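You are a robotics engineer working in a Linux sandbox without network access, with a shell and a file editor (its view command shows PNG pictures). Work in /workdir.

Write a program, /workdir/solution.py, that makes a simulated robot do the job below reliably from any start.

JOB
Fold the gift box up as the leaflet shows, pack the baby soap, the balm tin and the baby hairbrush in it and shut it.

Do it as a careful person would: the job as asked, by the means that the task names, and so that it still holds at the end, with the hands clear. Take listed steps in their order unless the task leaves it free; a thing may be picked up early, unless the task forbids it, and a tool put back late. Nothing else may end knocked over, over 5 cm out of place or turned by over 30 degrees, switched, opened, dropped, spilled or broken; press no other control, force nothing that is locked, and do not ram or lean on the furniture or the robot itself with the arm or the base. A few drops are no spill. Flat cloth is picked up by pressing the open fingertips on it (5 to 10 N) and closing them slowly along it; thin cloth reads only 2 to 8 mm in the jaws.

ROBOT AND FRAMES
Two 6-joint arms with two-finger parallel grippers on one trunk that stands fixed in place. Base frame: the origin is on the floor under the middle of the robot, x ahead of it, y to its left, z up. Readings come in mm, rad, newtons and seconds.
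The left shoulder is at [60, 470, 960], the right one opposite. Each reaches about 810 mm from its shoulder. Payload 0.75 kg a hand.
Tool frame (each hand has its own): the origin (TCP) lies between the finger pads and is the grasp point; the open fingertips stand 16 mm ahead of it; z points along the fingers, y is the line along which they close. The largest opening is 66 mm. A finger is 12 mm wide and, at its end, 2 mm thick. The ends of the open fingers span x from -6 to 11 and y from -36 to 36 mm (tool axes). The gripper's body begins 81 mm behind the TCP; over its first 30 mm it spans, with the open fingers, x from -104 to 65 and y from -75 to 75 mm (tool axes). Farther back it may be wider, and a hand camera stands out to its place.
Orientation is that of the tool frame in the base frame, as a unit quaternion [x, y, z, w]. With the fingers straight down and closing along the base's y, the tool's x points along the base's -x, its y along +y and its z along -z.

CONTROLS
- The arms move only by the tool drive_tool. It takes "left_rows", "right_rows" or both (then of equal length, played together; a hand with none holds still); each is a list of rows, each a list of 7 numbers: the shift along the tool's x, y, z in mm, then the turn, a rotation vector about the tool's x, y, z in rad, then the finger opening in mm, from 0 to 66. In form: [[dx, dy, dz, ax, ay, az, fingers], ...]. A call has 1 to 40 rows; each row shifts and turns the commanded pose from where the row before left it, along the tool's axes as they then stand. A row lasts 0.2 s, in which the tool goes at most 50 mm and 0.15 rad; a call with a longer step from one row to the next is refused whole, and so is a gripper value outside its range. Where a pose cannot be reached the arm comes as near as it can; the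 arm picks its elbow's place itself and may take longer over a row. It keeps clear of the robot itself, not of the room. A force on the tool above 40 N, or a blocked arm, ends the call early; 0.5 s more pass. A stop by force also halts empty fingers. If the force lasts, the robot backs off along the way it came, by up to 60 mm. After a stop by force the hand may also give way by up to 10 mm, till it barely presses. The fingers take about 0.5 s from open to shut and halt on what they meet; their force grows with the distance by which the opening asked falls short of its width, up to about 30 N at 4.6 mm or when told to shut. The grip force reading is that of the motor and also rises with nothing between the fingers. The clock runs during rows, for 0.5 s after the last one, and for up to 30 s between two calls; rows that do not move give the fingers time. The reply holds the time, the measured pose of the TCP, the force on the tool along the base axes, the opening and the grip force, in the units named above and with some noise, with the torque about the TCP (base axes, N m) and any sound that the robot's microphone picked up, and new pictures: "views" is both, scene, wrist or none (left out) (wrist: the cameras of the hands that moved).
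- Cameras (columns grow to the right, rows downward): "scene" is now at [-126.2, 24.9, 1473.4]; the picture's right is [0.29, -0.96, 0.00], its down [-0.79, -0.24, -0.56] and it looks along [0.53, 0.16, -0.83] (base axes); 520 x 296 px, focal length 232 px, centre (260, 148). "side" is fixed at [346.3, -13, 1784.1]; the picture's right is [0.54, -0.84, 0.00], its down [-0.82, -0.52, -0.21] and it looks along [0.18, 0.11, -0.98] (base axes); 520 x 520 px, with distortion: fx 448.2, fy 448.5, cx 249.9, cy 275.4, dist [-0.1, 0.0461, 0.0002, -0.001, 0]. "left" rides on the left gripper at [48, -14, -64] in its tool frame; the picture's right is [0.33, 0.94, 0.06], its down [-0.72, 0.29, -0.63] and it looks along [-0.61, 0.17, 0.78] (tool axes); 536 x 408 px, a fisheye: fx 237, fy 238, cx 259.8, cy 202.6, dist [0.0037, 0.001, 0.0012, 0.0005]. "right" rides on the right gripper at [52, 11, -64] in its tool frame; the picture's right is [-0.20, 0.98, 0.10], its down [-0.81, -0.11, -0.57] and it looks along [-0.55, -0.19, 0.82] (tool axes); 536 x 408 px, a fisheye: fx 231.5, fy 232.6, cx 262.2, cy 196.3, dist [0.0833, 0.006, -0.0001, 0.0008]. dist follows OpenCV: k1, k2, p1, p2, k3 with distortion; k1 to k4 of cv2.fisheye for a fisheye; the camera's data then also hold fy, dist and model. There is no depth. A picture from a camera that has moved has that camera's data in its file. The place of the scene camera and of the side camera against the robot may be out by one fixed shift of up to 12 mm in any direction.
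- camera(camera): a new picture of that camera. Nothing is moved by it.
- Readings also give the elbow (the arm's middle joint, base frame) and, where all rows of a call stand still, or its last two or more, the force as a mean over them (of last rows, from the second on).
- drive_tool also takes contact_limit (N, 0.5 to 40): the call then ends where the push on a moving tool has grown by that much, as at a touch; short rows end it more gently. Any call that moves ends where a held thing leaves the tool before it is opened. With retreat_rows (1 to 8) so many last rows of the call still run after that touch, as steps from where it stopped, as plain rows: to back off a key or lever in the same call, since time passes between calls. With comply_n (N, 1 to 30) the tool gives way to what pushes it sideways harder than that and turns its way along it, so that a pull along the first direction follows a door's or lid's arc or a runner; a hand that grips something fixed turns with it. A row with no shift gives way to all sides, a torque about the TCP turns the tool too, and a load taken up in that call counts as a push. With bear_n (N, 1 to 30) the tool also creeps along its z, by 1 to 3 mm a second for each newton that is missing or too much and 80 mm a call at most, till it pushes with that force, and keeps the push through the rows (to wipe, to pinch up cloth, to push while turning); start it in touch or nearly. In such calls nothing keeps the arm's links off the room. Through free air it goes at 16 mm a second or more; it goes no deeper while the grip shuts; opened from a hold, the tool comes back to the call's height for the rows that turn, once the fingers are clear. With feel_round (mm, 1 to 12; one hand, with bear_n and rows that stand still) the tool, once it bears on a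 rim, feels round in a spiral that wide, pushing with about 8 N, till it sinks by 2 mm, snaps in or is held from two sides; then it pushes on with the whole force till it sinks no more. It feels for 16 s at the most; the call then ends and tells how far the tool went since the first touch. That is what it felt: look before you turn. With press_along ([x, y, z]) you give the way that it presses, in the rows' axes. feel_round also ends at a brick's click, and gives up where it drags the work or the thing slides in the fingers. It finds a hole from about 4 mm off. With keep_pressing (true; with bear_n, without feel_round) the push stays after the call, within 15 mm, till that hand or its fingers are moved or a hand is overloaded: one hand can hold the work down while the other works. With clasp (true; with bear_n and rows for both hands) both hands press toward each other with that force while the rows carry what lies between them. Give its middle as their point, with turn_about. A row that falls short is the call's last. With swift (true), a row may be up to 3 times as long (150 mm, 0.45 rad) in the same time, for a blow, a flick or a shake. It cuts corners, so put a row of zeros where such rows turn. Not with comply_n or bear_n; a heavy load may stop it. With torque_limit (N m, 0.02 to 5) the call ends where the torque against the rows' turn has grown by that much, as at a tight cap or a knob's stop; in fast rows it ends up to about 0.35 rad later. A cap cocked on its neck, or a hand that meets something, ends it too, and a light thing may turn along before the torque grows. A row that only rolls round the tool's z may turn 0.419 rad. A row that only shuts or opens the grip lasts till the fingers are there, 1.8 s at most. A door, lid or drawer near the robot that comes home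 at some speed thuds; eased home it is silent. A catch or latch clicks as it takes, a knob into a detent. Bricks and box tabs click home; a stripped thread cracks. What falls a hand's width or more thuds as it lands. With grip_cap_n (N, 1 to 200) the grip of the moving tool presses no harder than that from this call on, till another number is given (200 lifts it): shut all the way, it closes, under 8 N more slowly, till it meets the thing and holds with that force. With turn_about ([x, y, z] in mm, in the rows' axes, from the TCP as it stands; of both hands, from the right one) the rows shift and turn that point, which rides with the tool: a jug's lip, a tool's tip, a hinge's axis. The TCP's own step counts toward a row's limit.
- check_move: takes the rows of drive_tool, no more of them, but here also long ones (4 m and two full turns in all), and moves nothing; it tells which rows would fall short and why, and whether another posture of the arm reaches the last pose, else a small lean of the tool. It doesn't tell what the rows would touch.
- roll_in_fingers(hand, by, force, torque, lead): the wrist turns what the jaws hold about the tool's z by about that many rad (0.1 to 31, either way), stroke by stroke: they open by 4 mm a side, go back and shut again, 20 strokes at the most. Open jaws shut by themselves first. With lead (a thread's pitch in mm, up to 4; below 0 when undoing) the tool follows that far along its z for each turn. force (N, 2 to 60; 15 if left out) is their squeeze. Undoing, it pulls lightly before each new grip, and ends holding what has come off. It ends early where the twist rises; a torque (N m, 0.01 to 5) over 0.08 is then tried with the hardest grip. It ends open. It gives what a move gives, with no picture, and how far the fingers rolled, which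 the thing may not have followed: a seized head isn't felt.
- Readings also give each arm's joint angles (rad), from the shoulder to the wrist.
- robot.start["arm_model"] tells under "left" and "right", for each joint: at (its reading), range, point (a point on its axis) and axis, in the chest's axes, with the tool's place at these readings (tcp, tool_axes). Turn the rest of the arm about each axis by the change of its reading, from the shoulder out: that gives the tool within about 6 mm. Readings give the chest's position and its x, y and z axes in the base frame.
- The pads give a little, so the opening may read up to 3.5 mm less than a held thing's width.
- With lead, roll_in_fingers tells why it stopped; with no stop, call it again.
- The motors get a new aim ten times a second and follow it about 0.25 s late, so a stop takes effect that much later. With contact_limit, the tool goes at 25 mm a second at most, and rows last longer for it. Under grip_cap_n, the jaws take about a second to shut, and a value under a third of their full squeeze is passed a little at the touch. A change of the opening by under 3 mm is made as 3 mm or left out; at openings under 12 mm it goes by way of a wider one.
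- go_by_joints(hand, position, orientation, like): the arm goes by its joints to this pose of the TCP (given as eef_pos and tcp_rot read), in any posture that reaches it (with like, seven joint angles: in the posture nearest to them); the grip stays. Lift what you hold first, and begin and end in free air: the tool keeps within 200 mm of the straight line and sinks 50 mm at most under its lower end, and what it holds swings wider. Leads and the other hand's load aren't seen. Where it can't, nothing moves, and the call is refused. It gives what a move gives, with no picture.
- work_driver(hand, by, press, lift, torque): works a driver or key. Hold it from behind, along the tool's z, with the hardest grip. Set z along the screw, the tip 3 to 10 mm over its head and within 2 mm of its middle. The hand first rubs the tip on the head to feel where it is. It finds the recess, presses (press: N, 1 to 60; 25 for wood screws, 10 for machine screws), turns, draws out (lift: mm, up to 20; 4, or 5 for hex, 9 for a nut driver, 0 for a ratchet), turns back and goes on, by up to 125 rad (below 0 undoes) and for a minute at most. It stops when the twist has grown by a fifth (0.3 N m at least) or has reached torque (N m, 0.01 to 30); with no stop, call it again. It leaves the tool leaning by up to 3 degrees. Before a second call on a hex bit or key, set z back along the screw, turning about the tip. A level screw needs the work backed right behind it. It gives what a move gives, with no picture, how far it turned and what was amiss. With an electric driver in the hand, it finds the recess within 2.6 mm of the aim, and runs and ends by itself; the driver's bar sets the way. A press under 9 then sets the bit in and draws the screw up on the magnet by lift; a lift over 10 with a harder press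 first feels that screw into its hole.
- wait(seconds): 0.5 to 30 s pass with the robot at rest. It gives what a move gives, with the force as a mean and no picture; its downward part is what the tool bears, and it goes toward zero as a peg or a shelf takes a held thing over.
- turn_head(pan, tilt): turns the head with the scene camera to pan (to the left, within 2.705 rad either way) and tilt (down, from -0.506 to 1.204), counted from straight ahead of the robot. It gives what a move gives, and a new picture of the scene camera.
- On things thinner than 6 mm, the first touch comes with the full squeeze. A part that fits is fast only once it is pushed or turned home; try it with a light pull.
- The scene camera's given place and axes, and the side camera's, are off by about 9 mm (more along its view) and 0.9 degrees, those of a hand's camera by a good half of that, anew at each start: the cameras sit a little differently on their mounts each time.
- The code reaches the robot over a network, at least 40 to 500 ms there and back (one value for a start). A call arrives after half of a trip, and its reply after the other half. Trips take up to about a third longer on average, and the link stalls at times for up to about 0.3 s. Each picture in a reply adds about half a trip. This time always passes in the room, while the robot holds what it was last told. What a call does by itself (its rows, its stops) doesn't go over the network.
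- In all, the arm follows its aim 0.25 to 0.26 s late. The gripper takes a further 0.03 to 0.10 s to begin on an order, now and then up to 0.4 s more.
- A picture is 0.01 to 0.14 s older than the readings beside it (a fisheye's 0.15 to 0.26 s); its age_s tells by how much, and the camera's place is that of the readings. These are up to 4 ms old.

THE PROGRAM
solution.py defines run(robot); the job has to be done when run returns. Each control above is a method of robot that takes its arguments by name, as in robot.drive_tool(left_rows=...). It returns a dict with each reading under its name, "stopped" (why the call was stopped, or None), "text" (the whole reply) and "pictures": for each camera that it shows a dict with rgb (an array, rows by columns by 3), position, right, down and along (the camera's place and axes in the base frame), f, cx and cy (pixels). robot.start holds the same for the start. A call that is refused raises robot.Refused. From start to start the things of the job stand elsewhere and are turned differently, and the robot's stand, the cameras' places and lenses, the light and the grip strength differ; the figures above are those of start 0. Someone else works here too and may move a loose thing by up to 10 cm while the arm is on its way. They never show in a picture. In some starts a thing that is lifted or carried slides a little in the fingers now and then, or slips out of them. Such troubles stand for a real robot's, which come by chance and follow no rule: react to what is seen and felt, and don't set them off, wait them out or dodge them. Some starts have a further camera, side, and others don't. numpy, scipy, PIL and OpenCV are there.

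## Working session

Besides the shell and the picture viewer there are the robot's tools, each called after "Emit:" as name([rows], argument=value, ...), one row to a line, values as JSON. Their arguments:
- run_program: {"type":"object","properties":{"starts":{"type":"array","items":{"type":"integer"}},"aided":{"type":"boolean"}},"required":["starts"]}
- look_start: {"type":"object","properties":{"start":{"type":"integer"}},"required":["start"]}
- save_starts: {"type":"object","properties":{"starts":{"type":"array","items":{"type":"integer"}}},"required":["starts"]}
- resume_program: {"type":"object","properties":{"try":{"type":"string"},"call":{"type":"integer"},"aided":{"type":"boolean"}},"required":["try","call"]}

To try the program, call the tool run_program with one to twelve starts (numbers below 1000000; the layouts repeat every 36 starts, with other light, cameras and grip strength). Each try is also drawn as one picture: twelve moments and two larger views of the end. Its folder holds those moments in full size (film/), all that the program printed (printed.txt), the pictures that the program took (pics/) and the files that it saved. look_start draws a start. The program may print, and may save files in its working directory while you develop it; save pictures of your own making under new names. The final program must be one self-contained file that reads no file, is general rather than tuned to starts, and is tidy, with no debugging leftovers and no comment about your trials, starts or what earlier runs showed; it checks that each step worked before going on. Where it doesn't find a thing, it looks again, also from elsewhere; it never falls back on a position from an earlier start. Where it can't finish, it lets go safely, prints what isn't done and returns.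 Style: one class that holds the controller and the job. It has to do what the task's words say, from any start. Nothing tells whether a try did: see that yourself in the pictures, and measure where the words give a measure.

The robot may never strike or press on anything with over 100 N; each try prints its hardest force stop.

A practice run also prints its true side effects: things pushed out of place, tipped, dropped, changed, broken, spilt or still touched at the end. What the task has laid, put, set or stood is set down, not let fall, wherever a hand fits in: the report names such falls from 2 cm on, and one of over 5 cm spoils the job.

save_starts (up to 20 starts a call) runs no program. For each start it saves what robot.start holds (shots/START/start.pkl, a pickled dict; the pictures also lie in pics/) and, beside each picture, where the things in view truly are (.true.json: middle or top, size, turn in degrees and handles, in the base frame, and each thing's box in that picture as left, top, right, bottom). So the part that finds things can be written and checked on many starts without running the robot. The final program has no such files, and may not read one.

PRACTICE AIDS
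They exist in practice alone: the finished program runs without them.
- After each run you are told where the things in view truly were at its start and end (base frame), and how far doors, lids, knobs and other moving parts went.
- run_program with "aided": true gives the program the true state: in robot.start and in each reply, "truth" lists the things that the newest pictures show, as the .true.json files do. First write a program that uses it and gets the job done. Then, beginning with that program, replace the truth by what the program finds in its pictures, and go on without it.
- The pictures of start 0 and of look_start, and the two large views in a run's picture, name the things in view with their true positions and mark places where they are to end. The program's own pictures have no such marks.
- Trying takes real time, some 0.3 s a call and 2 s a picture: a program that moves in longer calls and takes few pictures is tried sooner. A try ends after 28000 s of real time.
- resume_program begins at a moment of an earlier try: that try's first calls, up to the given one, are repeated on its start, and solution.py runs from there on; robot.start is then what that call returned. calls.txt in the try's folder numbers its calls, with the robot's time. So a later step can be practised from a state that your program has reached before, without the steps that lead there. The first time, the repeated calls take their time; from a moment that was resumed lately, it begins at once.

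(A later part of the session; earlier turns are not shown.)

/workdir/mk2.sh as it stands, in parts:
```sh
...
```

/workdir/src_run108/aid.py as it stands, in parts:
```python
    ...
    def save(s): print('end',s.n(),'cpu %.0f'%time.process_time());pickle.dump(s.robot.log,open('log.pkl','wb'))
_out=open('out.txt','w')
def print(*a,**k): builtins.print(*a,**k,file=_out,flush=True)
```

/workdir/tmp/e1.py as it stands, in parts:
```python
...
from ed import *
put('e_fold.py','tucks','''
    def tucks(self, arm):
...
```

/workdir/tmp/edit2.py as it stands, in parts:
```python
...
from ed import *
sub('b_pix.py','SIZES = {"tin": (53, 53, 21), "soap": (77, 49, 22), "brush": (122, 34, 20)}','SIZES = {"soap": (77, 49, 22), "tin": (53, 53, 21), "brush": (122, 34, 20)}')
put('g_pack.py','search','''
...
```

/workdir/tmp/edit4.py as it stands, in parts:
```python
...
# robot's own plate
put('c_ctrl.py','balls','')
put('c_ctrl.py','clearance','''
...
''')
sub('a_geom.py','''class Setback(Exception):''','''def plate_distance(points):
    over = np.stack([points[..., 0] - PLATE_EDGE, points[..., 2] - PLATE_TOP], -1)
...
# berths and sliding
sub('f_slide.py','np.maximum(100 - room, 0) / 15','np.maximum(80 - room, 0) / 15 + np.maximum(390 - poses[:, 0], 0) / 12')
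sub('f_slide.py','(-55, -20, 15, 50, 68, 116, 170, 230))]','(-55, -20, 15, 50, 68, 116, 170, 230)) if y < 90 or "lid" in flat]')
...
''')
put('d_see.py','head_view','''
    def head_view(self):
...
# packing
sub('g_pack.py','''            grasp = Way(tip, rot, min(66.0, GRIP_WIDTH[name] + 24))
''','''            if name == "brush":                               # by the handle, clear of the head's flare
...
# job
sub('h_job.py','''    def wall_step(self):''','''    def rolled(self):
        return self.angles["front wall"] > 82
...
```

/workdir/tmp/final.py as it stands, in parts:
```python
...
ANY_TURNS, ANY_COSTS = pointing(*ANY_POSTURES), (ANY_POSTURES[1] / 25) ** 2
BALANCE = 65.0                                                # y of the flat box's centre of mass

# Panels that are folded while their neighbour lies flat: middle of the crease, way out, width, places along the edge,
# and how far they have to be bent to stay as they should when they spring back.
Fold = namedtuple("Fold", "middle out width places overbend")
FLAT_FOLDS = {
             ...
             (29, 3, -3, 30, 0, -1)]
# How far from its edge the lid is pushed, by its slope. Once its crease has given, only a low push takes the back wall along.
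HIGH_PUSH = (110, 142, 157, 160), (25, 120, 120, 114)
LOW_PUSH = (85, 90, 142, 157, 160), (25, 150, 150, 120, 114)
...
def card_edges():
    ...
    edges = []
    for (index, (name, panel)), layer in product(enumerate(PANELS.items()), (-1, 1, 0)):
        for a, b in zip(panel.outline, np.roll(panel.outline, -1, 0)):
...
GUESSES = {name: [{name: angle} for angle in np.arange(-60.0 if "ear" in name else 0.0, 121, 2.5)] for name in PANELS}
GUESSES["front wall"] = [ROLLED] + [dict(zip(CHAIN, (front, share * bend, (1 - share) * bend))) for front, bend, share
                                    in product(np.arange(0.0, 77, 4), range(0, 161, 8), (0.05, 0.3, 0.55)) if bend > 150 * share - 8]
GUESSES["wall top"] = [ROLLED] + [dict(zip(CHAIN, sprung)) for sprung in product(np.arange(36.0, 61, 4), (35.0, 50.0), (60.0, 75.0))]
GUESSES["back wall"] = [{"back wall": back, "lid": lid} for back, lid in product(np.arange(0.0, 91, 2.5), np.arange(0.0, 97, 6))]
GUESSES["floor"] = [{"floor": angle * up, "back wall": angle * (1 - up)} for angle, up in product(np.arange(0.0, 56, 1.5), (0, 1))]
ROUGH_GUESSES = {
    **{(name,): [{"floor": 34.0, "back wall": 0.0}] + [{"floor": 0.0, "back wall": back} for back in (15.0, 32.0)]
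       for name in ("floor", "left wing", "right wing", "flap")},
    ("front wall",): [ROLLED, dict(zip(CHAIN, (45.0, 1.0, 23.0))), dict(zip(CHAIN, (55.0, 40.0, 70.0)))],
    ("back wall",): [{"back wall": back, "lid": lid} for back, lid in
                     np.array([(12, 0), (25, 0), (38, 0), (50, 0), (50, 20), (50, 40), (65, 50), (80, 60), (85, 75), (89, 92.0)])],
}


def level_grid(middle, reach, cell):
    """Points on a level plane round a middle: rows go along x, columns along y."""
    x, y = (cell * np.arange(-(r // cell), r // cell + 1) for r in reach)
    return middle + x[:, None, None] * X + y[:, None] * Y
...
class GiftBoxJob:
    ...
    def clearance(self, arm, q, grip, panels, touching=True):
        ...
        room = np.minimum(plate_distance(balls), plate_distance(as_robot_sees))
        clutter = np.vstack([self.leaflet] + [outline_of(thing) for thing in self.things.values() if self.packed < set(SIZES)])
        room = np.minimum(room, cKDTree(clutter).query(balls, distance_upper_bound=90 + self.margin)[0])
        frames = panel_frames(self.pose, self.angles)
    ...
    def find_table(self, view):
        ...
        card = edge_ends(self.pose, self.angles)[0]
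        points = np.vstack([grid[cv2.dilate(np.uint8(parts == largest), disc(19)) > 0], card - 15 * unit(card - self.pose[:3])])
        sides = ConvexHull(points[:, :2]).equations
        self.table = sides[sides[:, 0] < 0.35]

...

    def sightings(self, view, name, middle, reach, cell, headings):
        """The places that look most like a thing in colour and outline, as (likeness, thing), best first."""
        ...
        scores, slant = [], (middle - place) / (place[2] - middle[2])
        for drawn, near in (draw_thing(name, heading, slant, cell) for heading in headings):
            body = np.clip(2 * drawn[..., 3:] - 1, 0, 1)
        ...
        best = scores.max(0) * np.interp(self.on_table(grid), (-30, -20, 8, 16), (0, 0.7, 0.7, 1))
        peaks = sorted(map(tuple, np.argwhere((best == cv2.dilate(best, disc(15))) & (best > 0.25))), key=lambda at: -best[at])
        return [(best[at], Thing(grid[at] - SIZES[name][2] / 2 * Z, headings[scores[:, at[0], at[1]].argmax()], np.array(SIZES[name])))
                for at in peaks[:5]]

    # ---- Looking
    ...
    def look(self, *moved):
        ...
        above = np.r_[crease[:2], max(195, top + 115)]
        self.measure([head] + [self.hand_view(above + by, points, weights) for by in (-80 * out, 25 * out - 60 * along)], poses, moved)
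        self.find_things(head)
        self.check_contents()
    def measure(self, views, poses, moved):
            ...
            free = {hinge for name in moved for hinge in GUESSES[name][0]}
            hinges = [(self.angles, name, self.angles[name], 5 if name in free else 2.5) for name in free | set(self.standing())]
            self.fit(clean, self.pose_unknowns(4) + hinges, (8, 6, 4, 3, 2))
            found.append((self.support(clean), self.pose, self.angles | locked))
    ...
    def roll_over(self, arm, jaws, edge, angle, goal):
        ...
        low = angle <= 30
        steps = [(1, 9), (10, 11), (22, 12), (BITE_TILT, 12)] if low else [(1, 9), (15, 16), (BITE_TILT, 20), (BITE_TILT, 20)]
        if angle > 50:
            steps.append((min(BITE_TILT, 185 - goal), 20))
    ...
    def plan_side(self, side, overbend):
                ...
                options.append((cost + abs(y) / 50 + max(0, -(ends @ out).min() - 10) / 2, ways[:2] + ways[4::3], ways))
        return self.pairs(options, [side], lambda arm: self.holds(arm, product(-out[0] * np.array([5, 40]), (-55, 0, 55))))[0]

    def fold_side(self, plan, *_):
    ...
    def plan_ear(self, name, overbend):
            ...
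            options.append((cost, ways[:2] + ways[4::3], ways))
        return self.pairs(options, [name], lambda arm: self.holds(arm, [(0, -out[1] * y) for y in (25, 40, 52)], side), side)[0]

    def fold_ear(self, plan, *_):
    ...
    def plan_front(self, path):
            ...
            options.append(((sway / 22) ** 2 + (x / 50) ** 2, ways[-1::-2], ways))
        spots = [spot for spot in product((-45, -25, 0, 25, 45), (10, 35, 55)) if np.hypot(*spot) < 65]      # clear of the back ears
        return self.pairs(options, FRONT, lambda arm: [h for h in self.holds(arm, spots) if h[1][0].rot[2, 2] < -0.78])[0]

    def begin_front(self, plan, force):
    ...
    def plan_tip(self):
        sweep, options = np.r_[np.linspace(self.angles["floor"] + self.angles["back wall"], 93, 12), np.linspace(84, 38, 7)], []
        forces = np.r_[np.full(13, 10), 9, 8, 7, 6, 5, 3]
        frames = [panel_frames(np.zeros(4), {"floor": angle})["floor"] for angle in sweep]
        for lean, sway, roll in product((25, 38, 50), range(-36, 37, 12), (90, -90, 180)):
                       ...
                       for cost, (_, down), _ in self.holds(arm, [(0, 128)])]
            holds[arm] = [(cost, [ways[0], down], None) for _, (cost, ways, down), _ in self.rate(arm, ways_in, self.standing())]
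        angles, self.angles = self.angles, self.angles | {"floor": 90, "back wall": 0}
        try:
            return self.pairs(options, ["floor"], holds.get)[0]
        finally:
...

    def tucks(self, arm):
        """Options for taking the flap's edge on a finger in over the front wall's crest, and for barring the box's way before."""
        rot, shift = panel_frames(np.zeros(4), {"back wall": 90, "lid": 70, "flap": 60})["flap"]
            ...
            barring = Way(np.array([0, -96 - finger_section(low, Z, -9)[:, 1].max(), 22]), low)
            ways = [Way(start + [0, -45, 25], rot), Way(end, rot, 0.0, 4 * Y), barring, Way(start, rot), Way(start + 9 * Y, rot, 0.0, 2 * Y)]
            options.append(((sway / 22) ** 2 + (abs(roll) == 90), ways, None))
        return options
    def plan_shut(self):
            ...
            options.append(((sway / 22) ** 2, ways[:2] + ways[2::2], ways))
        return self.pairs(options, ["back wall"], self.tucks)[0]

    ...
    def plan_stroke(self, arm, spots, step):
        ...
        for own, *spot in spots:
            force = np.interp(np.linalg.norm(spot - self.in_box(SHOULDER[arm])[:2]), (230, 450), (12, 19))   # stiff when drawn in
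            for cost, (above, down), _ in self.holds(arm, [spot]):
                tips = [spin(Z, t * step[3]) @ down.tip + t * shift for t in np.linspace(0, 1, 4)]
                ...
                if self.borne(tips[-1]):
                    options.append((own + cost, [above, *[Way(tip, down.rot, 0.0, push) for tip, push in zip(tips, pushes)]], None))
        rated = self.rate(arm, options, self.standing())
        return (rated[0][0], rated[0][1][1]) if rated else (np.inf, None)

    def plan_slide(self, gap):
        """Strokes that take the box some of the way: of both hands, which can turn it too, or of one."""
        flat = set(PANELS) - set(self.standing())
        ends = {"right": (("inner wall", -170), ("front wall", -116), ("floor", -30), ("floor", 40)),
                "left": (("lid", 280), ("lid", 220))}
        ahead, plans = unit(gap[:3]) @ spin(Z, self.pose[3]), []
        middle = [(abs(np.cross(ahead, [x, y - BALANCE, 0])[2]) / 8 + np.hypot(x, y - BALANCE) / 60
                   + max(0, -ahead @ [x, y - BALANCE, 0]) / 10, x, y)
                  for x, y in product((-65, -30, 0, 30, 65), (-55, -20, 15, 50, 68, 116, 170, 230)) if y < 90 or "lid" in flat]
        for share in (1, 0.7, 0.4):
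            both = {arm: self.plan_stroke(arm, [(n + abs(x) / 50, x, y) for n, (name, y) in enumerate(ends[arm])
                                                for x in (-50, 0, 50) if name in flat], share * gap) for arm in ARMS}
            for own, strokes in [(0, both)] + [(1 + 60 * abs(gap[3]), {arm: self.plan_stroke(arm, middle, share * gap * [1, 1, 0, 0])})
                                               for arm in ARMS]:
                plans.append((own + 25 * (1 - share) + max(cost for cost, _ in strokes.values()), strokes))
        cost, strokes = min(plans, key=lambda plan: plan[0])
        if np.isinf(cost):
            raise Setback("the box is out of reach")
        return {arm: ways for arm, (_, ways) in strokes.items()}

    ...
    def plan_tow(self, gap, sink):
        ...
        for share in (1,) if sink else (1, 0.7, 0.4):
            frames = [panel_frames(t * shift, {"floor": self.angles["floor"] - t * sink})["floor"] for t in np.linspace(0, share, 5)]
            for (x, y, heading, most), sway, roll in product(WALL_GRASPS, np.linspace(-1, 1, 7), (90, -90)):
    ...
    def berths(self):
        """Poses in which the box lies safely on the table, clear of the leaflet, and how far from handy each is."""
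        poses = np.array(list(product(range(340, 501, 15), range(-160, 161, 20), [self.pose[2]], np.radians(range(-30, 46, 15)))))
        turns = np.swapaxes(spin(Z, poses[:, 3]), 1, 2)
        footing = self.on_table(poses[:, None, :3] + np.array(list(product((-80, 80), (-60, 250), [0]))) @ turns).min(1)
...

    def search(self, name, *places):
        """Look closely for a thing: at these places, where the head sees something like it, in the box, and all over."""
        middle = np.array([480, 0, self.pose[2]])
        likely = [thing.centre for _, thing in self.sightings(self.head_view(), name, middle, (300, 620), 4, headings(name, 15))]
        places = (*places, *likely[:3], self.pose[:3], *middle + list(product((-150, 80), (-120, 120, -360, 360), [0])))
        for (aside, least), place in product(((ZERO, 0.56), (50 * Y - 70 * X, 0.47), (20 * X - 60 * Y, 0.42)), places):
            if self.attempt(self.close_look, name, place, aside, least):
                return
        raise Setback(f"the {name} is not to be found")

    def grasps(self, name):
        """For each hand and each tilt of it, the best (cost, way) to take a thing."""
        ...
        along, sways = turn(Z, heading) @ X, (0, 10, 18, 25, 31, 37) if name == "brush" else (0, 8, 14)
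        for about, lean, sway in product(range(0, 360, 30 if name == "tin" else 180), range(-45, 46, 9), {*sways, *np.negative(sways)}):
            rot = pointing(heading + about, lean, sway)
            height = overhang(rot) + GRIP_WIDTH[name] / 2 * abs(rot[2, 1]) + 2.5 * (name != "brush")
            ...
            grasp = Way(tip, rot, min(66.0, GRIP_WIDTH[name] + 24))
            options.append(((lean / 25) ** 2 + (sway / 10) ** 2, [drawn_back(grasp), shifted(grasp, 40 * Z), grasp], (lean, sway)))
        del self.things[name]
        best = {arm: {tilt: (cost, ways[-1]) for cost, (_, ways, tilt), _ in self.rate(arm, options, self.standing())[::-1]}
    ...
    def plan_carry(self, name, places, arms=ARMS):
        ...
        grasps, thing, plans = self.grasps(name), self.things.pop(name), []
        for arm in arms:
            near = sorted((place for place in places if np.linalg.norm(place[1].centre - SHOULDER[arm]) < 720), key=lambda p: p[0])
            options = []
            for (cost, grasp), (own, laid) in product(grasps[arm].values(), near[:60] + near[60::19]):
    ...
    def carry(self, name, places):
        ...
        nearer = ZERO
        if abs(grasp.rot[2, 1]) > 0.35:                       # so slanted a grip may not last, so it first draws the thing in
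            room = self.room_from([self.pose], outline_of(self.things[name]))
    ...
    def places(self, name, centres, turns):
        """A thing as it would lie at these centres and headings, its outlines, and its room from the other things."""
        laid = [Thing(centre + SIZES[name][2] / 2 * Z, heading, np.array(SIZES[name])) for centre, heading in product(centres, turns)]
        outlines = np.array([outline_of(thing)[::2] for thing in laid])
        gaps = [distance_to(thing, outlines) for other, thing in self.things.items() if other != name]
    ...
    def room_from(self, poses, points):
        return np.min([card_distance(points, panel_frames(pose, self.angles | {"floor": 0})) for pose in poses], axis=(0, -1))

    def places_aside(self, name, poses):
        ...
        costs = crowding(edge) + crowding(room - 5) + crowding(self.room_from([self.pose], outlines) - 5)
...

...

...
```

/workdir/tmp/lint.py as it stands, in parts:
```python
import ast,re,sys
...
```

```bash
cd /workdir && cp -r src src_run112 && cat > tmp/ed1.py <<'E'
import sys;sys.path.insert(0,'/workdir')
from ed import *
sub('a_geom.py','''# How far from its edge the lid is pushed, by its slope. Once its crease has given, only a low push takes the back wall along.''','''# How far from its edge the lid is pushed, by its slope. Once its crease has given, only a low push takes the back
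# wall along.''')
sub('b_pix.py','''(index, (name, panel)), layer in product(enumerate(PANELS.items())''','''(index, panel), layer in product(enumerate(PANELS.values())''')
s=open('/workdir/src/b_pix.py').read();a=s.index('GUESSES["front wall"] =');b=s.index('}\n',s.index('np.array([(12, 0)'))+2
s=s[:a]+'''GUESSES["front wall"] = [ROLLED] + [
    dict(zip(CHAIN, (front, share * bend, (1 - share) * bend))) for front, bend, share
    in product(np.arange(0.0, 77, 4), range(0, 161, 8), (0.05, 0.3, 0.55)) if bend > 150 * share - 8]
GUESSES["wall top"] = [ROLLED] + [
    dict(zip(CHAIN, sprung)) for sprung in product(np.arange(36.0, 61, 4), (35.0, 50.0), (60.0, 75.0))]
GUESSES["back wall"] = [
    {"back wall": back, "lid": lid} for back, lid in product(np.arange(0.0, 91, 2.5), np.arange(0.0, 97, 6))]
GUESSES["floor"] = [
    {"floor": angle * up, "back wall": angle * (1 - up)} for angle, up in product(np.arange(0.0, 56, 1.5), (0, 1))]
ROUGH_GUESSES = {
    **{(name,): [{"floor": 34.0, "back wall": 0.0}] + [{"floor": 0.0, "back wall": back} for back in (15.0, 32.0)]
       for name in ("floor", "left wing", "right wing", "flap")},
    ("front wall",): [ROLLED, dict(zip(CHAIN, (45.0, 1.0, 23.0))), dict(zip(CHAIN, (55.0, 40.0, 70.0)))],
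    ("back wall",): [{"back wall": float(back), "lid": float(lid)} for back, lid in (
        (12, 0), (25, 0), (38, 0), (50, 0), (50, 20), (50, 40), (65, 50), (80, 60), (85, 75), (89, 92))],
}
'''+s[b:];open('/workdir/src/b_pix.py','w').write(s)
sub('c_ctrl.py','''        clutter = np.vstack([self.leaflet] + [outline_of(thing) for thing in self.things.values() if self.packed < set(SIZES)])
''','''        loose = self.things.values() if self.packed < set(SIZES) else ()
        clutter = np.vstack([self.leaflet, *map(outline_of, loose)])
''')
put('c_ctrl.py','pairs','''    def pair(self, options, moving, helps, propped=None):
        """The best (cost, working arm, its option, the other's ways) for a step that needs both hands."""
        best, in_way = (np.inf,), [name for name in self.standing() if name != propped]
        for arm in ARMS:
            works = self.rate(arm, options, self.standing(but=moving))
            holds = works and self.rate(OTHER[arm], helps(OTHER[arm]), in_way)
            if not holds:
                continue
            hold_costs = np.array([hold[0] for hold in holds])
            hold_balls = arm_balls(OTHER[arm], np.array([hold[2][1] for hold in holds])).reshape(-1, 3)
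            for cost, option, q in works[:30]:
                if cost + hold_costs[0] >= best[0]:
                    break
                gaps = (cdist(hold_balls, arm_balls(arm, q).reshape(-1, 3)) - np.tile(RADII, len(q))).min(1)
                apart = (gaps.reshape(-1, len(RADII)) - RADII).min(1)
                total = cost + hold_costs + crowding(1.5 * apart - 9 - self.shyness)
                if total.min() < best[0]:
                    best = total.min(), arm, option, holds[total.argmin()][1][1]
        if np.isinf(best[0]):
            raise Setback("out of reach")
        return best
''')
sub('d_see.py','''        points = np.vstack([grid[cv2.dilate(np.uint8(parts == largest), disc(19)) > 0], card - 15 * unit(card - self.pose[:3])])
        sides = ConvexHull(points[:, :2]).equations
''','''        bare = grid[cv2.dilate(np.uint8(parts == largest), disc(19)) > 0]
        sides = ConvexHull(np.vstack([bare, card - 15 * unit(card - self.pose[:3])])[:, :2]).equations
''')
sub('d_see.py','''        peaks = sorted(map(tuple, np.argwhere((best == cv2.dilate(best, disc(15))) & (best > 0.25))), key=lambda at: -best[at])
        return [(best[at], Thing(grid[at] - SIZES[name][2] / 2 * Z, headings[scores[:, at[0], at[1]].argmax()], np.array(SIZES[name])))
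                for at in peaks[:5]]
''','''        peaks, size = np.argwhere((best == cv2.dilate(best, disc(15))) & (best > 0.25)), np.array(SIZES[name])
        return [(best[at], Thing(grid[at] - size[2] / 2 * Z, turns[scores[:, at[0], at[1]].argmax()], size))
                for at in sorted(map(tuple, peaks), key=lambda at: -best[at])[:5]]
''')
sub('d_see.py','middle, reach, cell, headings):','middle, reach, cell, turns):')
sub('d_see.py','for heading in headings):','for heading in turns):')
sub('d_see.py','''        self.measure([head] + [self.hand_view(above + by, points, weights) for by in (-80 * out, 25 * out - 60 * along)], poses, moved)
''','''        close = [self.hand_view(above + by, points, weights) for by in (-80 * out, 25 * out - 60 * along)]
        self.measure([head, *close], poses, moved)
''')
sub('d_see.py','''5 if name in free else 2.5) for name in free | set(self.standing())]''','''5 if name in free else 2.5)
                      for name in sorted(free | set(self.standing()))]''')
sub('e_fold.py','''        steps = [(1, 9), (10, 11), (22, 12), (BITE_TILT, 12)] if low else [(1, 9), (15, 16), (BITE_TILT, 20), (BITE_TILT, 20)]
''','''        steps = [(1, 9)] + ([(10, 11), (22, 12), (BITE_TILT, 12)] if low else [(15, 16)] + [(BITE_TILT, 20)] * 2)
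''')
sub('e_fold.py','''        return self.pairs(options, [side], lambda arm: self.holds(arm, product(-out[0] * np.array([5, 40]), (-55, 0, 55))))[0]
''','''        spots = [(-out[0] * x, y) for x, y in product((5, 40), (-55, 0, 55))]
        return self.pair(options, [side], lambda arm: self.holds(arm, spots))
''')
sub('e_fold.py','''        return self.pairs(options, [name], lambda arm: self.holds(arm, [(0, -out[1] * y) for y in (25, 40, 52)], side), side)[0]
''','''        spots = [(0, -out[1] * y) for y in (25, 40, 52)]
        return self.pair(options, [name], lambda arm: self.holds(arm, spots, side), side)
''')
sub('e_fold.py','''        spots = [spot for spot in product((-45, -25, 0, 25, 45), (10, 35, 55)) if np.hypot(*spot) < 65]      # clear of the back ears
        return self.pairs(options, FRONT, lambda arm: [h for h in self.holds(arm, spots) if h[1][0].rot[2, 2] < -0.78])[0]
''','''        spots = [spot for spot in product((-45, -25, 0, 25, 45), (10, 35, 55)) if np.hypot(*spot) < 65]
        return self.pair(options, FRONT, lambda arm: [h for h in self.holds(arm, spots) if h[1][0].rot[2, 2] < -0.78])
''')
sub('e_fold.py','''        sweep, options = np.r_[np.linspace(self.angles["floor"] + self.angles["back wall"], 93, 12), np.linspace(84, 38, 7)], []
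        forces = np.r_[np.full(13, 10), 9, 8, 7, 6, 5, 3]
''','''        sweep = np.r_[np.linspace(self.angles["floor"] + self.angles["back wall"], 93, 12), np.linspace(84, 38, 7)]
        forces, options = np.r_[np.full(13, 10), 9, 8, 7, 6, 5, 3], []
''')
sub('e_fold.py','''[ways[0], down], None) for _, (cost, ways, down), _ in''','''[ways[0], down], None)
                          for _, (cost, ways, down), _ in''')
sub('e_fold.py','self.pairs(options, ["floor"], holds.get)[0]','self.pair(options, ["floor"], holds.get)')
sub('e_fold.py','self.pairs(options, ["back wall"], self.tucks)[0]','self.pair(options, ["back wall"], lambda _: self.tucks())')
sub('e_fold.py','''    def tucks(self, arm):
        """Options for taking the flap's edge on a finger in over the front wall's crest, and for barring the box's way before."""''','''    @staticmethod
    def tucks():
        """Options for a finger that first bars the box's way, and then takes the flap's edge in over the front wall."""''')
sub('e_fold.py','''barring, Way(start, rot), Way(start + 9''','''barring,
                    Way(start, rot), Way(start + 9''')
sub('f_slide.py','''            force = np.interp(np.linalg.norm(spot - self.in_box(SHOULDER[arm])[:2]), (230, 450), (12, 19))   # stiff when drawn in
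''','''            stretch = np.linalg.norm(spot - self.in_box(SHOULDER[arm])[:2])
            force = np.interp(stretch, (230, 450), (12, 19))  # an arm is stiffer when drawn in
''')
sub('f_slide.py','''                    options.append((own + cost, [above, *[Way(tip, down.rot, 0.0, push) for tip, push in zip(tips, pushes)]], None))
''','''                    ways = [Way(tip, down.rot, 0.0, push) for tip, push in zip(tips, pushes)]
                    options.append((own + cost, [above, *ways], None))
''')
put('f_slide.py','plan_slide','''    def plan_slide(self, gap):
        """Strokes that take the box some of the way: of both hands, which can turn it too, or of one."""
        flat, ahead, plans = set(PANELS) - set(self.standing()), unit(gap[:3]) @ spin(Z, self.pose[3]), []
        ends = {arm: [(n + abs(x) / 50, x, y) for n, (name, y) in enumerate(STROKE_SPOTS[arm]) if name in flat
                      for x in (-50, 0, 50)] for arm in ARMS}
        spots = [np.array([x, y - BALANCE, 0]) for x in (-65, -30, 0, 30, 65)
                 for y in (-55, -20, 15, 50, 68, 116, 170, 230) if y < 90 or "lid" in flat]
        middle = [(abs(np.cross(ahead, spot)[2]) / 8 + np.linalg.norm(spot) / 60 + max(0, -ahead @ spot) / 10,
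                   spot[0], spot[1] + BALANCE) for spot in spots]
        for share in (1, 0.7, 0.4):
            both = {arm: self.plan_stroke(arm, ends[arm], share * gap) for arm in ARMS}
            alone = [{arm: self.plan_stroke(arm, middle, share * gap * [1, 1, 0, 0])} for arm in ARMS]
            for own, strokes in [(0, both)] + [(1 + 60 * abs(gap[3]), strokes) for strokes in alone]:
                plans.append((own + 25 * (1 - share) + max(cost for cost, _ in strokes.values()), strokes))
        cost, strokes = min(plans, key=lambda plan: plan[0])
        if np.isinf(cost):
            raise Setback("the box is out of reach")
        return {arm: ways for arm, (_, ways) in strokes.items()}
''')
sub('a_geom.py','''# y of the flat box's centre of mass
''','''# y of the flat box's centre of mass
# Where each hand may press to slide the flat box: panel and y, best first.
STROKE_SPOTS = {"right": (("inner wall", -170), ("front wall", -116), ("floor", -30), ("floor", 40)),
                "left": (("lid", 280), ("lid", 220))}
''')
sub('f_slide.py','''["floor"] for t in np.linspace(0, share, 5)]''','''["floor"]
                      for t in np.linspace(0, share, 5)]''')
sub('f_slide.py','''        poses = np.array(list(product(range(340, 501, 15), range(-160, 161, 20), [self.pose[2]], np.radians(range(-30, 46, 15)))))
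''','''        yaws = np.radians(range(-30, 46, 15))
        poses = np.array(list(product(range(340, 501, 15), range(-160, 161, 20), [self.pose[2]], yaws)))
''')
put('g_pack.py','search','''    def search(self, name, *places):
        """Look closely for a thing: at these places, where the head sees something like it, in the box, and all over."""
        middle = np.array([480, 0, self.pose[2]])
        likely = self.sightings(self.head_view(), name, middle, (300, 620), 4, headings(name, 15))[:3]
        all_over = middle + list(product((-150, 80), (-120, 120, -360, 360), [0]))
        places = (*places, *[thing.centre for _, thing in likely], self.pose[:3], *all_over)
        for (aside, least), place in product(((ZERO, 0.56), (50 * Y - 70 * X, 0.47), (20 * X - 60 * Y, 0.42)), places):
            if self.attempt(self.close_look, name, place, aside, least):
                return
        raise Setback(f"the {name} is not to be found")
''')
sub('g_pack.py','''        for about, lean, sway in product(range(0, 360, 30 if name == "tin" else 180), range(-45, 46, 9), {*sways, *np.negative(sways)}):
''','''        turns = range(0, 360, 30 if name == "tin" else 180)
        for about, lean, sway in product(turns, range(-45, 46, 9), {*sways, *np.negative(sways)}):
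''')
sub('g_pack.py','''            options.append(((lean / 25) ** 2 + (sway / 10) ** 2, [drawn_back(grasp), shifted(grasp, 40 * Z), grasp], (lean, sway)))
''','''            ways = [drawn_back(grasp), shifted(grasp, 40 * Z), grasp]
            options.append(((lean / 25) ** 2 + (sway / 10) ** 2, ways, (lean, sway)))
''')
sub('g_pack.py','''        for arm in arms:
            near = sorted((place for place in places if np.linalg.norm(place[1].centre - SHOULDER[arm]) < 720), key=lambda p: p[0])
''','''        places = sorted(places, key=lambda place: place[0])
        for arm in arms:
            near = [place for place in places if np.linalg.norm(place[1].centre - SHOULDER[arm]) < 720]
''')
sub('g_pack.py','''0.35:                       # so slanted a grip may not last, so it first draws the thing in''','''0.35:                       # a slanted grip may not last: draw the thing in first''')
sub('g_pack.py','''        laid = [Thing(centre + SIZES[name][2] / 2 * Z, heading, np.array(SIZES[name])) for centre, heading in product(centres, turns)]
''','''        size = np.array(SIZES[name])
        laid = [Thing(centre + size[2] / 2 * Z, heading, size) for centre, heading in product(centres, turns)]
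''')
sub('g_pack.py','''        return np.min([card_distance(points, panel_frames(pose, self.angles | {"floor": 0})) for pose in poses], axis=(0, -1))
''','''        """How far points are from the box in any of these poses, with its tray down."""
        angles = self.angles | {"floor": 0}
        return np.min([card_distance(points, panel_frames(pose, angles)) for pose in poses], axis=(0, -1))
''')
sub('g_pack.py','''(40, 6, 0)) + np.linalg.norm(''','''(40, 6, 0))
        costs += np.linalg.norm(''')
sub('g_pack.py','''        centres = self.pose[:3] + level_grid(np.r_[FREE_FLOOR[0], CARD / 2], (56, 56), 4).reshape(-1, 3) @ spin(Z, self.pose[3]).T
        laid, outlines, room = self.places(name, centres, np.degrees(self.pose[3]) + np.arange(0, 360, 30 if name == "tin" else 90))
''','''        grid = level_grid(np.r_[FREE_FLOOR[0], CARD / 2], (56, 56), 4).reshape(-1, 3)
        turns = np.degrees(self.pose[3]) + np.arange(0, 360, 30 if name == "tin" else 90)
        laid, outlines, room = self.places(name, self.pose[:3] + grid @ spin(Z, self.pose[3]).T, turns)
''')
sub('g_pack.py','''        self.carry(name, self.places_inside(name) + [(cost + 60, laid) for cost, laid in self.places_aside(name, [self.pose])])
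''','''        aside = [(cost + 60, laid) for cost, laid in self.places_aside(name, [self.pose])]
        self.carry(name, self.places_inside(name) + aside)
''')
sub('h_job.py','''        self.robot.turn_head(pan=0.12, tilt=0.88)
        view = self.snap("scene")
        if self.find_box(view) < 0.25:
            raise Setback("the box is not to be seen")
''','''        for pan in (0.12, 0.45, -0.25):
            self.robot.turn_head(pan=pan, tilt=0.88)
            self.bracket.pop("scene", None)
            if self.find_box(view := self.snap("scene")) > 0.25:
                break
        else:
            raise Setback("the box is not to be seen")
''')
put('h_job.py','attempt','''    def goes_through(self, action, *details):
        try:
            action(*details)
        except (Setback, ValueError, self.robot.Refused) as setback:
            print("Setback:", str(setback).split("(the")[0])
            return False
        return True

    def attempt(self, action, *details):
        """Whether an action goes through; after a setback the hands are freed."""
        if self.goes_through(action, *details):
            return True
        for _ in range(3):
            if self.goes_through(self.let_go):
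                break
        return False
''')
put('h_job.py','work','''    def not_done(self):
        parts = {"folding the walls": self.rolled(), "folding the wings and the flap": self.tries["set the tray down"]}
        parts |= {f"packing the {name}": name in self.packed for name in PACKING_ORDER}
        return [part for part, done in parts.items() if not done] + ["shutting the lid"]

    def work(self):
        """Do the job, or as much of it as can be done, and leave the hands clear."""
        try:
            self.insist(self.survey)
            self.insist(self.arrange)
            self.insist(self.calibrate, 8, [150, 220])
            self.fold_and_pack()
            print("The box is folded, packed and shut.")
        except Exception as trouble:
            print(f"Giving up: {trouble}. Not done: {', '.join(self.not_done())}.")
            self.attempt(self.let_go)
        for arm in ARMS:
            self.attempt(self.park, arm)
''')
E
python tmp/ed1.py; sh mkf.sh tmp/final.py; python tmp/lint.py; awk 'length>120 {print length": "$0}' src/[a-h]_*.py | cut -c1-50 | wc -l;  awk 'length>125' src/[a-h]_*.py; tail -c 300 tmp/final.py; sh mk2.sh x.py; export OMP_NUM_THREADS=1; timeout 500 python tmp/m2.py 3 2>&1 | tail -5 | cut -c1-600
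```

```text
unused ['__init__', 'run']
21
 folded, packed and shut.")
        except Exception as trouble:
            print(f"Giving up: {trouble}. Not done: {', '.join(self.not_done())}.")
            self.attempt(self.let_go)
        for arm in ARMS:
            self.attempt(self.park, arm)


def run(robot):
    GiftBoxJob(robot).work()
    try: m=Mock(st);j=Fast(m);j.work()
           ~~~~^^^^
  File "<string>", line 7, in __init__
NameError: name 'scenes' is not defined
```

```bash
cd /workdir; cat > tmp/reg.py <<'E'
import sys,glob,pickle
src=sys.argv[1]
exec((''.join(open(f).read() for f in sorted(glob.glob(f'/workdir/{src}/[a-h]_*.py')))+open('/workdir/src/aid.py').read()).replace("_out=open('out.txt','w')","_out=sys.stdout"))
L=pickle.load(open('/workdir/runs/108_start244/log.pkl','rb'))
class R: start=L[0]['r'];Refused=KeyboardInterrupt
j=Aided(R);seen=set()
def flat(x):
    if isinstance(x,dict): return sum((flat(v) for v in x.values()),[])
    if isinstance(x,(tuple,list)): return sum((flat(v) for v in x),[])
    if x is None or isinstance(x,str): return []
    return list(np.ravel(x))
for e in L:
    if e.get('mark')=='slide':
        j.restore(e);print('slide %.3f'%sum(flat(GiftBoxJob.plan_slide(j,np.array([20,-30,0,.1])))),'%.3f'%sum(flat(GiftBoxJob.plan_slide(j,np.array([-40,30,0,0])))),'%.3f'%sum(flat(j.berths())))
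    if e.get('mark')=='look':
        j.restore(e);s=j.wall_step() or j.lid_step()
        if s and s.title not in seen:
            seen.add(s.title);print(s.title,'%.3f'%sum(flat(s.plan(*s.details))))
            if 'pack' in s.title:
                n=s.details[0];print('%.3f'%sum(flat(j.plan_carry(n,j.places_inside(n)+j.places_aside(n,[j.pose])))))
            if len(seen)%6==0:
                V=[j.without_hand(View(n,p,q,np.zeros(6),*find_features(p))) for n,p,q in e['views']];j.restore(dict(state=e['before']))
                GiftBoxJob.measure(j,V,[j.pose.copy()],e['moved']);print('%.2f'%sum(flat([j.pose,j.angles])))
                j.find_table(V[0]);print('%.2f'%j.table.sum(),'%.2f'%sum(flat(j.sightings(V[0],'soap',np.array([480,0,j.pose[2]]),(300,620),4,headings('soap',15)))))
E
export OMP_NUM_THREADS=1; (python tmp/reg.py src_run112 > tmp/o1.txt 2>&1 &); python tmp/reg.py src > tmp/o2.txt 2>&1; sleep 8; wc -l tmp/o1.txt tmp/o2.txt; diff tmp/o1.txt tmp/o2.txt; tail -3 tmp/o2.txt; cat x.py; sh mk2.sh x.py
```

```text
 12 tmp/o1.txt
 12 tmp/o2.txt
 24 total
10,11c10,11
<   File "<string>", line 1185, in plan_bite
<   File "<string>", line 744, in choose
---
>   File "<string>", line 1197, in plan_bite
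>   File "<string>", line 753, in choose
  File "<string>", line 1197, in plan_bite
  File "<string>", line 753, in choose
Setback: out of reach
def run(robot):
    j=Aided(robot)
    try:
        j.work()
    except Exception:
        import traceback;print(traceback.format_exc()[-600:])
    j.save()
```

```bash
cd /workdir && sed -i 's/if s and s.title not in seen:/if s and s.title not in seen and j.cost_at(j.pose,s)<99:/' tmp/reg.py; export OMP_NUM_THREADS=1; (python tmp/reg.py src_run112 > tmp/o1.txt 2>&1 &); python tmp/reg.py src > tmp/o2.txt 2>&1; sleep 10; wc -l tmp/o1.txt tmp/o2.txt; diff tmp/o1.txt tmp/o2.txt; tail -8 tmp/o2.txt; grep -n "truth\|s.T" src/aid.py | cut -c1-140
```

```text
  34 tmp/o1.txt
  34 tmp/o2.txt
  68 total
2276.08
-248.44 1838.68
pack the brush 137.944
956.496
pack the soap 137.687
721.927
pack the tin 138.108
817.062
3:np.set_printoptions(precision=2, suppress=True, linewidth=200)
22:        super().__init__(Logged(robot));s.T={}
34:        if name=='scene': s.T={}
35:        s.T.update({t['name']:t for t in s.robot.log[-1]['r'].get('truth') or []});return v
40:            for c in [*ways,'scene']: T.update({t['name']:t for t in s.robot.camera(camera=c).get('truth') or []})
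44:        super().calibrate(*a);b=s.T.get('gift box',{'centre':s.pose[:3]})
49:        super().measure(views,poses,moved);T={tname(n):t['now'] for n,t in s.T.items() if 'now' in t}
51:        print(s.n(),'look',*(['d('+I((s.pose-p)*[1,1,1,57.3])+')'] if abs((s.pose-p)*[1,1,1,150]).max()>3 else []),*[f"{short(n)}={a:.0f}
55:        s.robot.log[-1].setdefault('spots',[]).append((s.state(),(view.name,view.picture,view.joints),name,a));ok=super().spot(view,name,
```

```bash
cd /workdir && sh mk2.sh x.py && cp -r src src_run113 && df -h . | tail -1
```

```text
/dev/vda        252G   18G   64G  22% /
```

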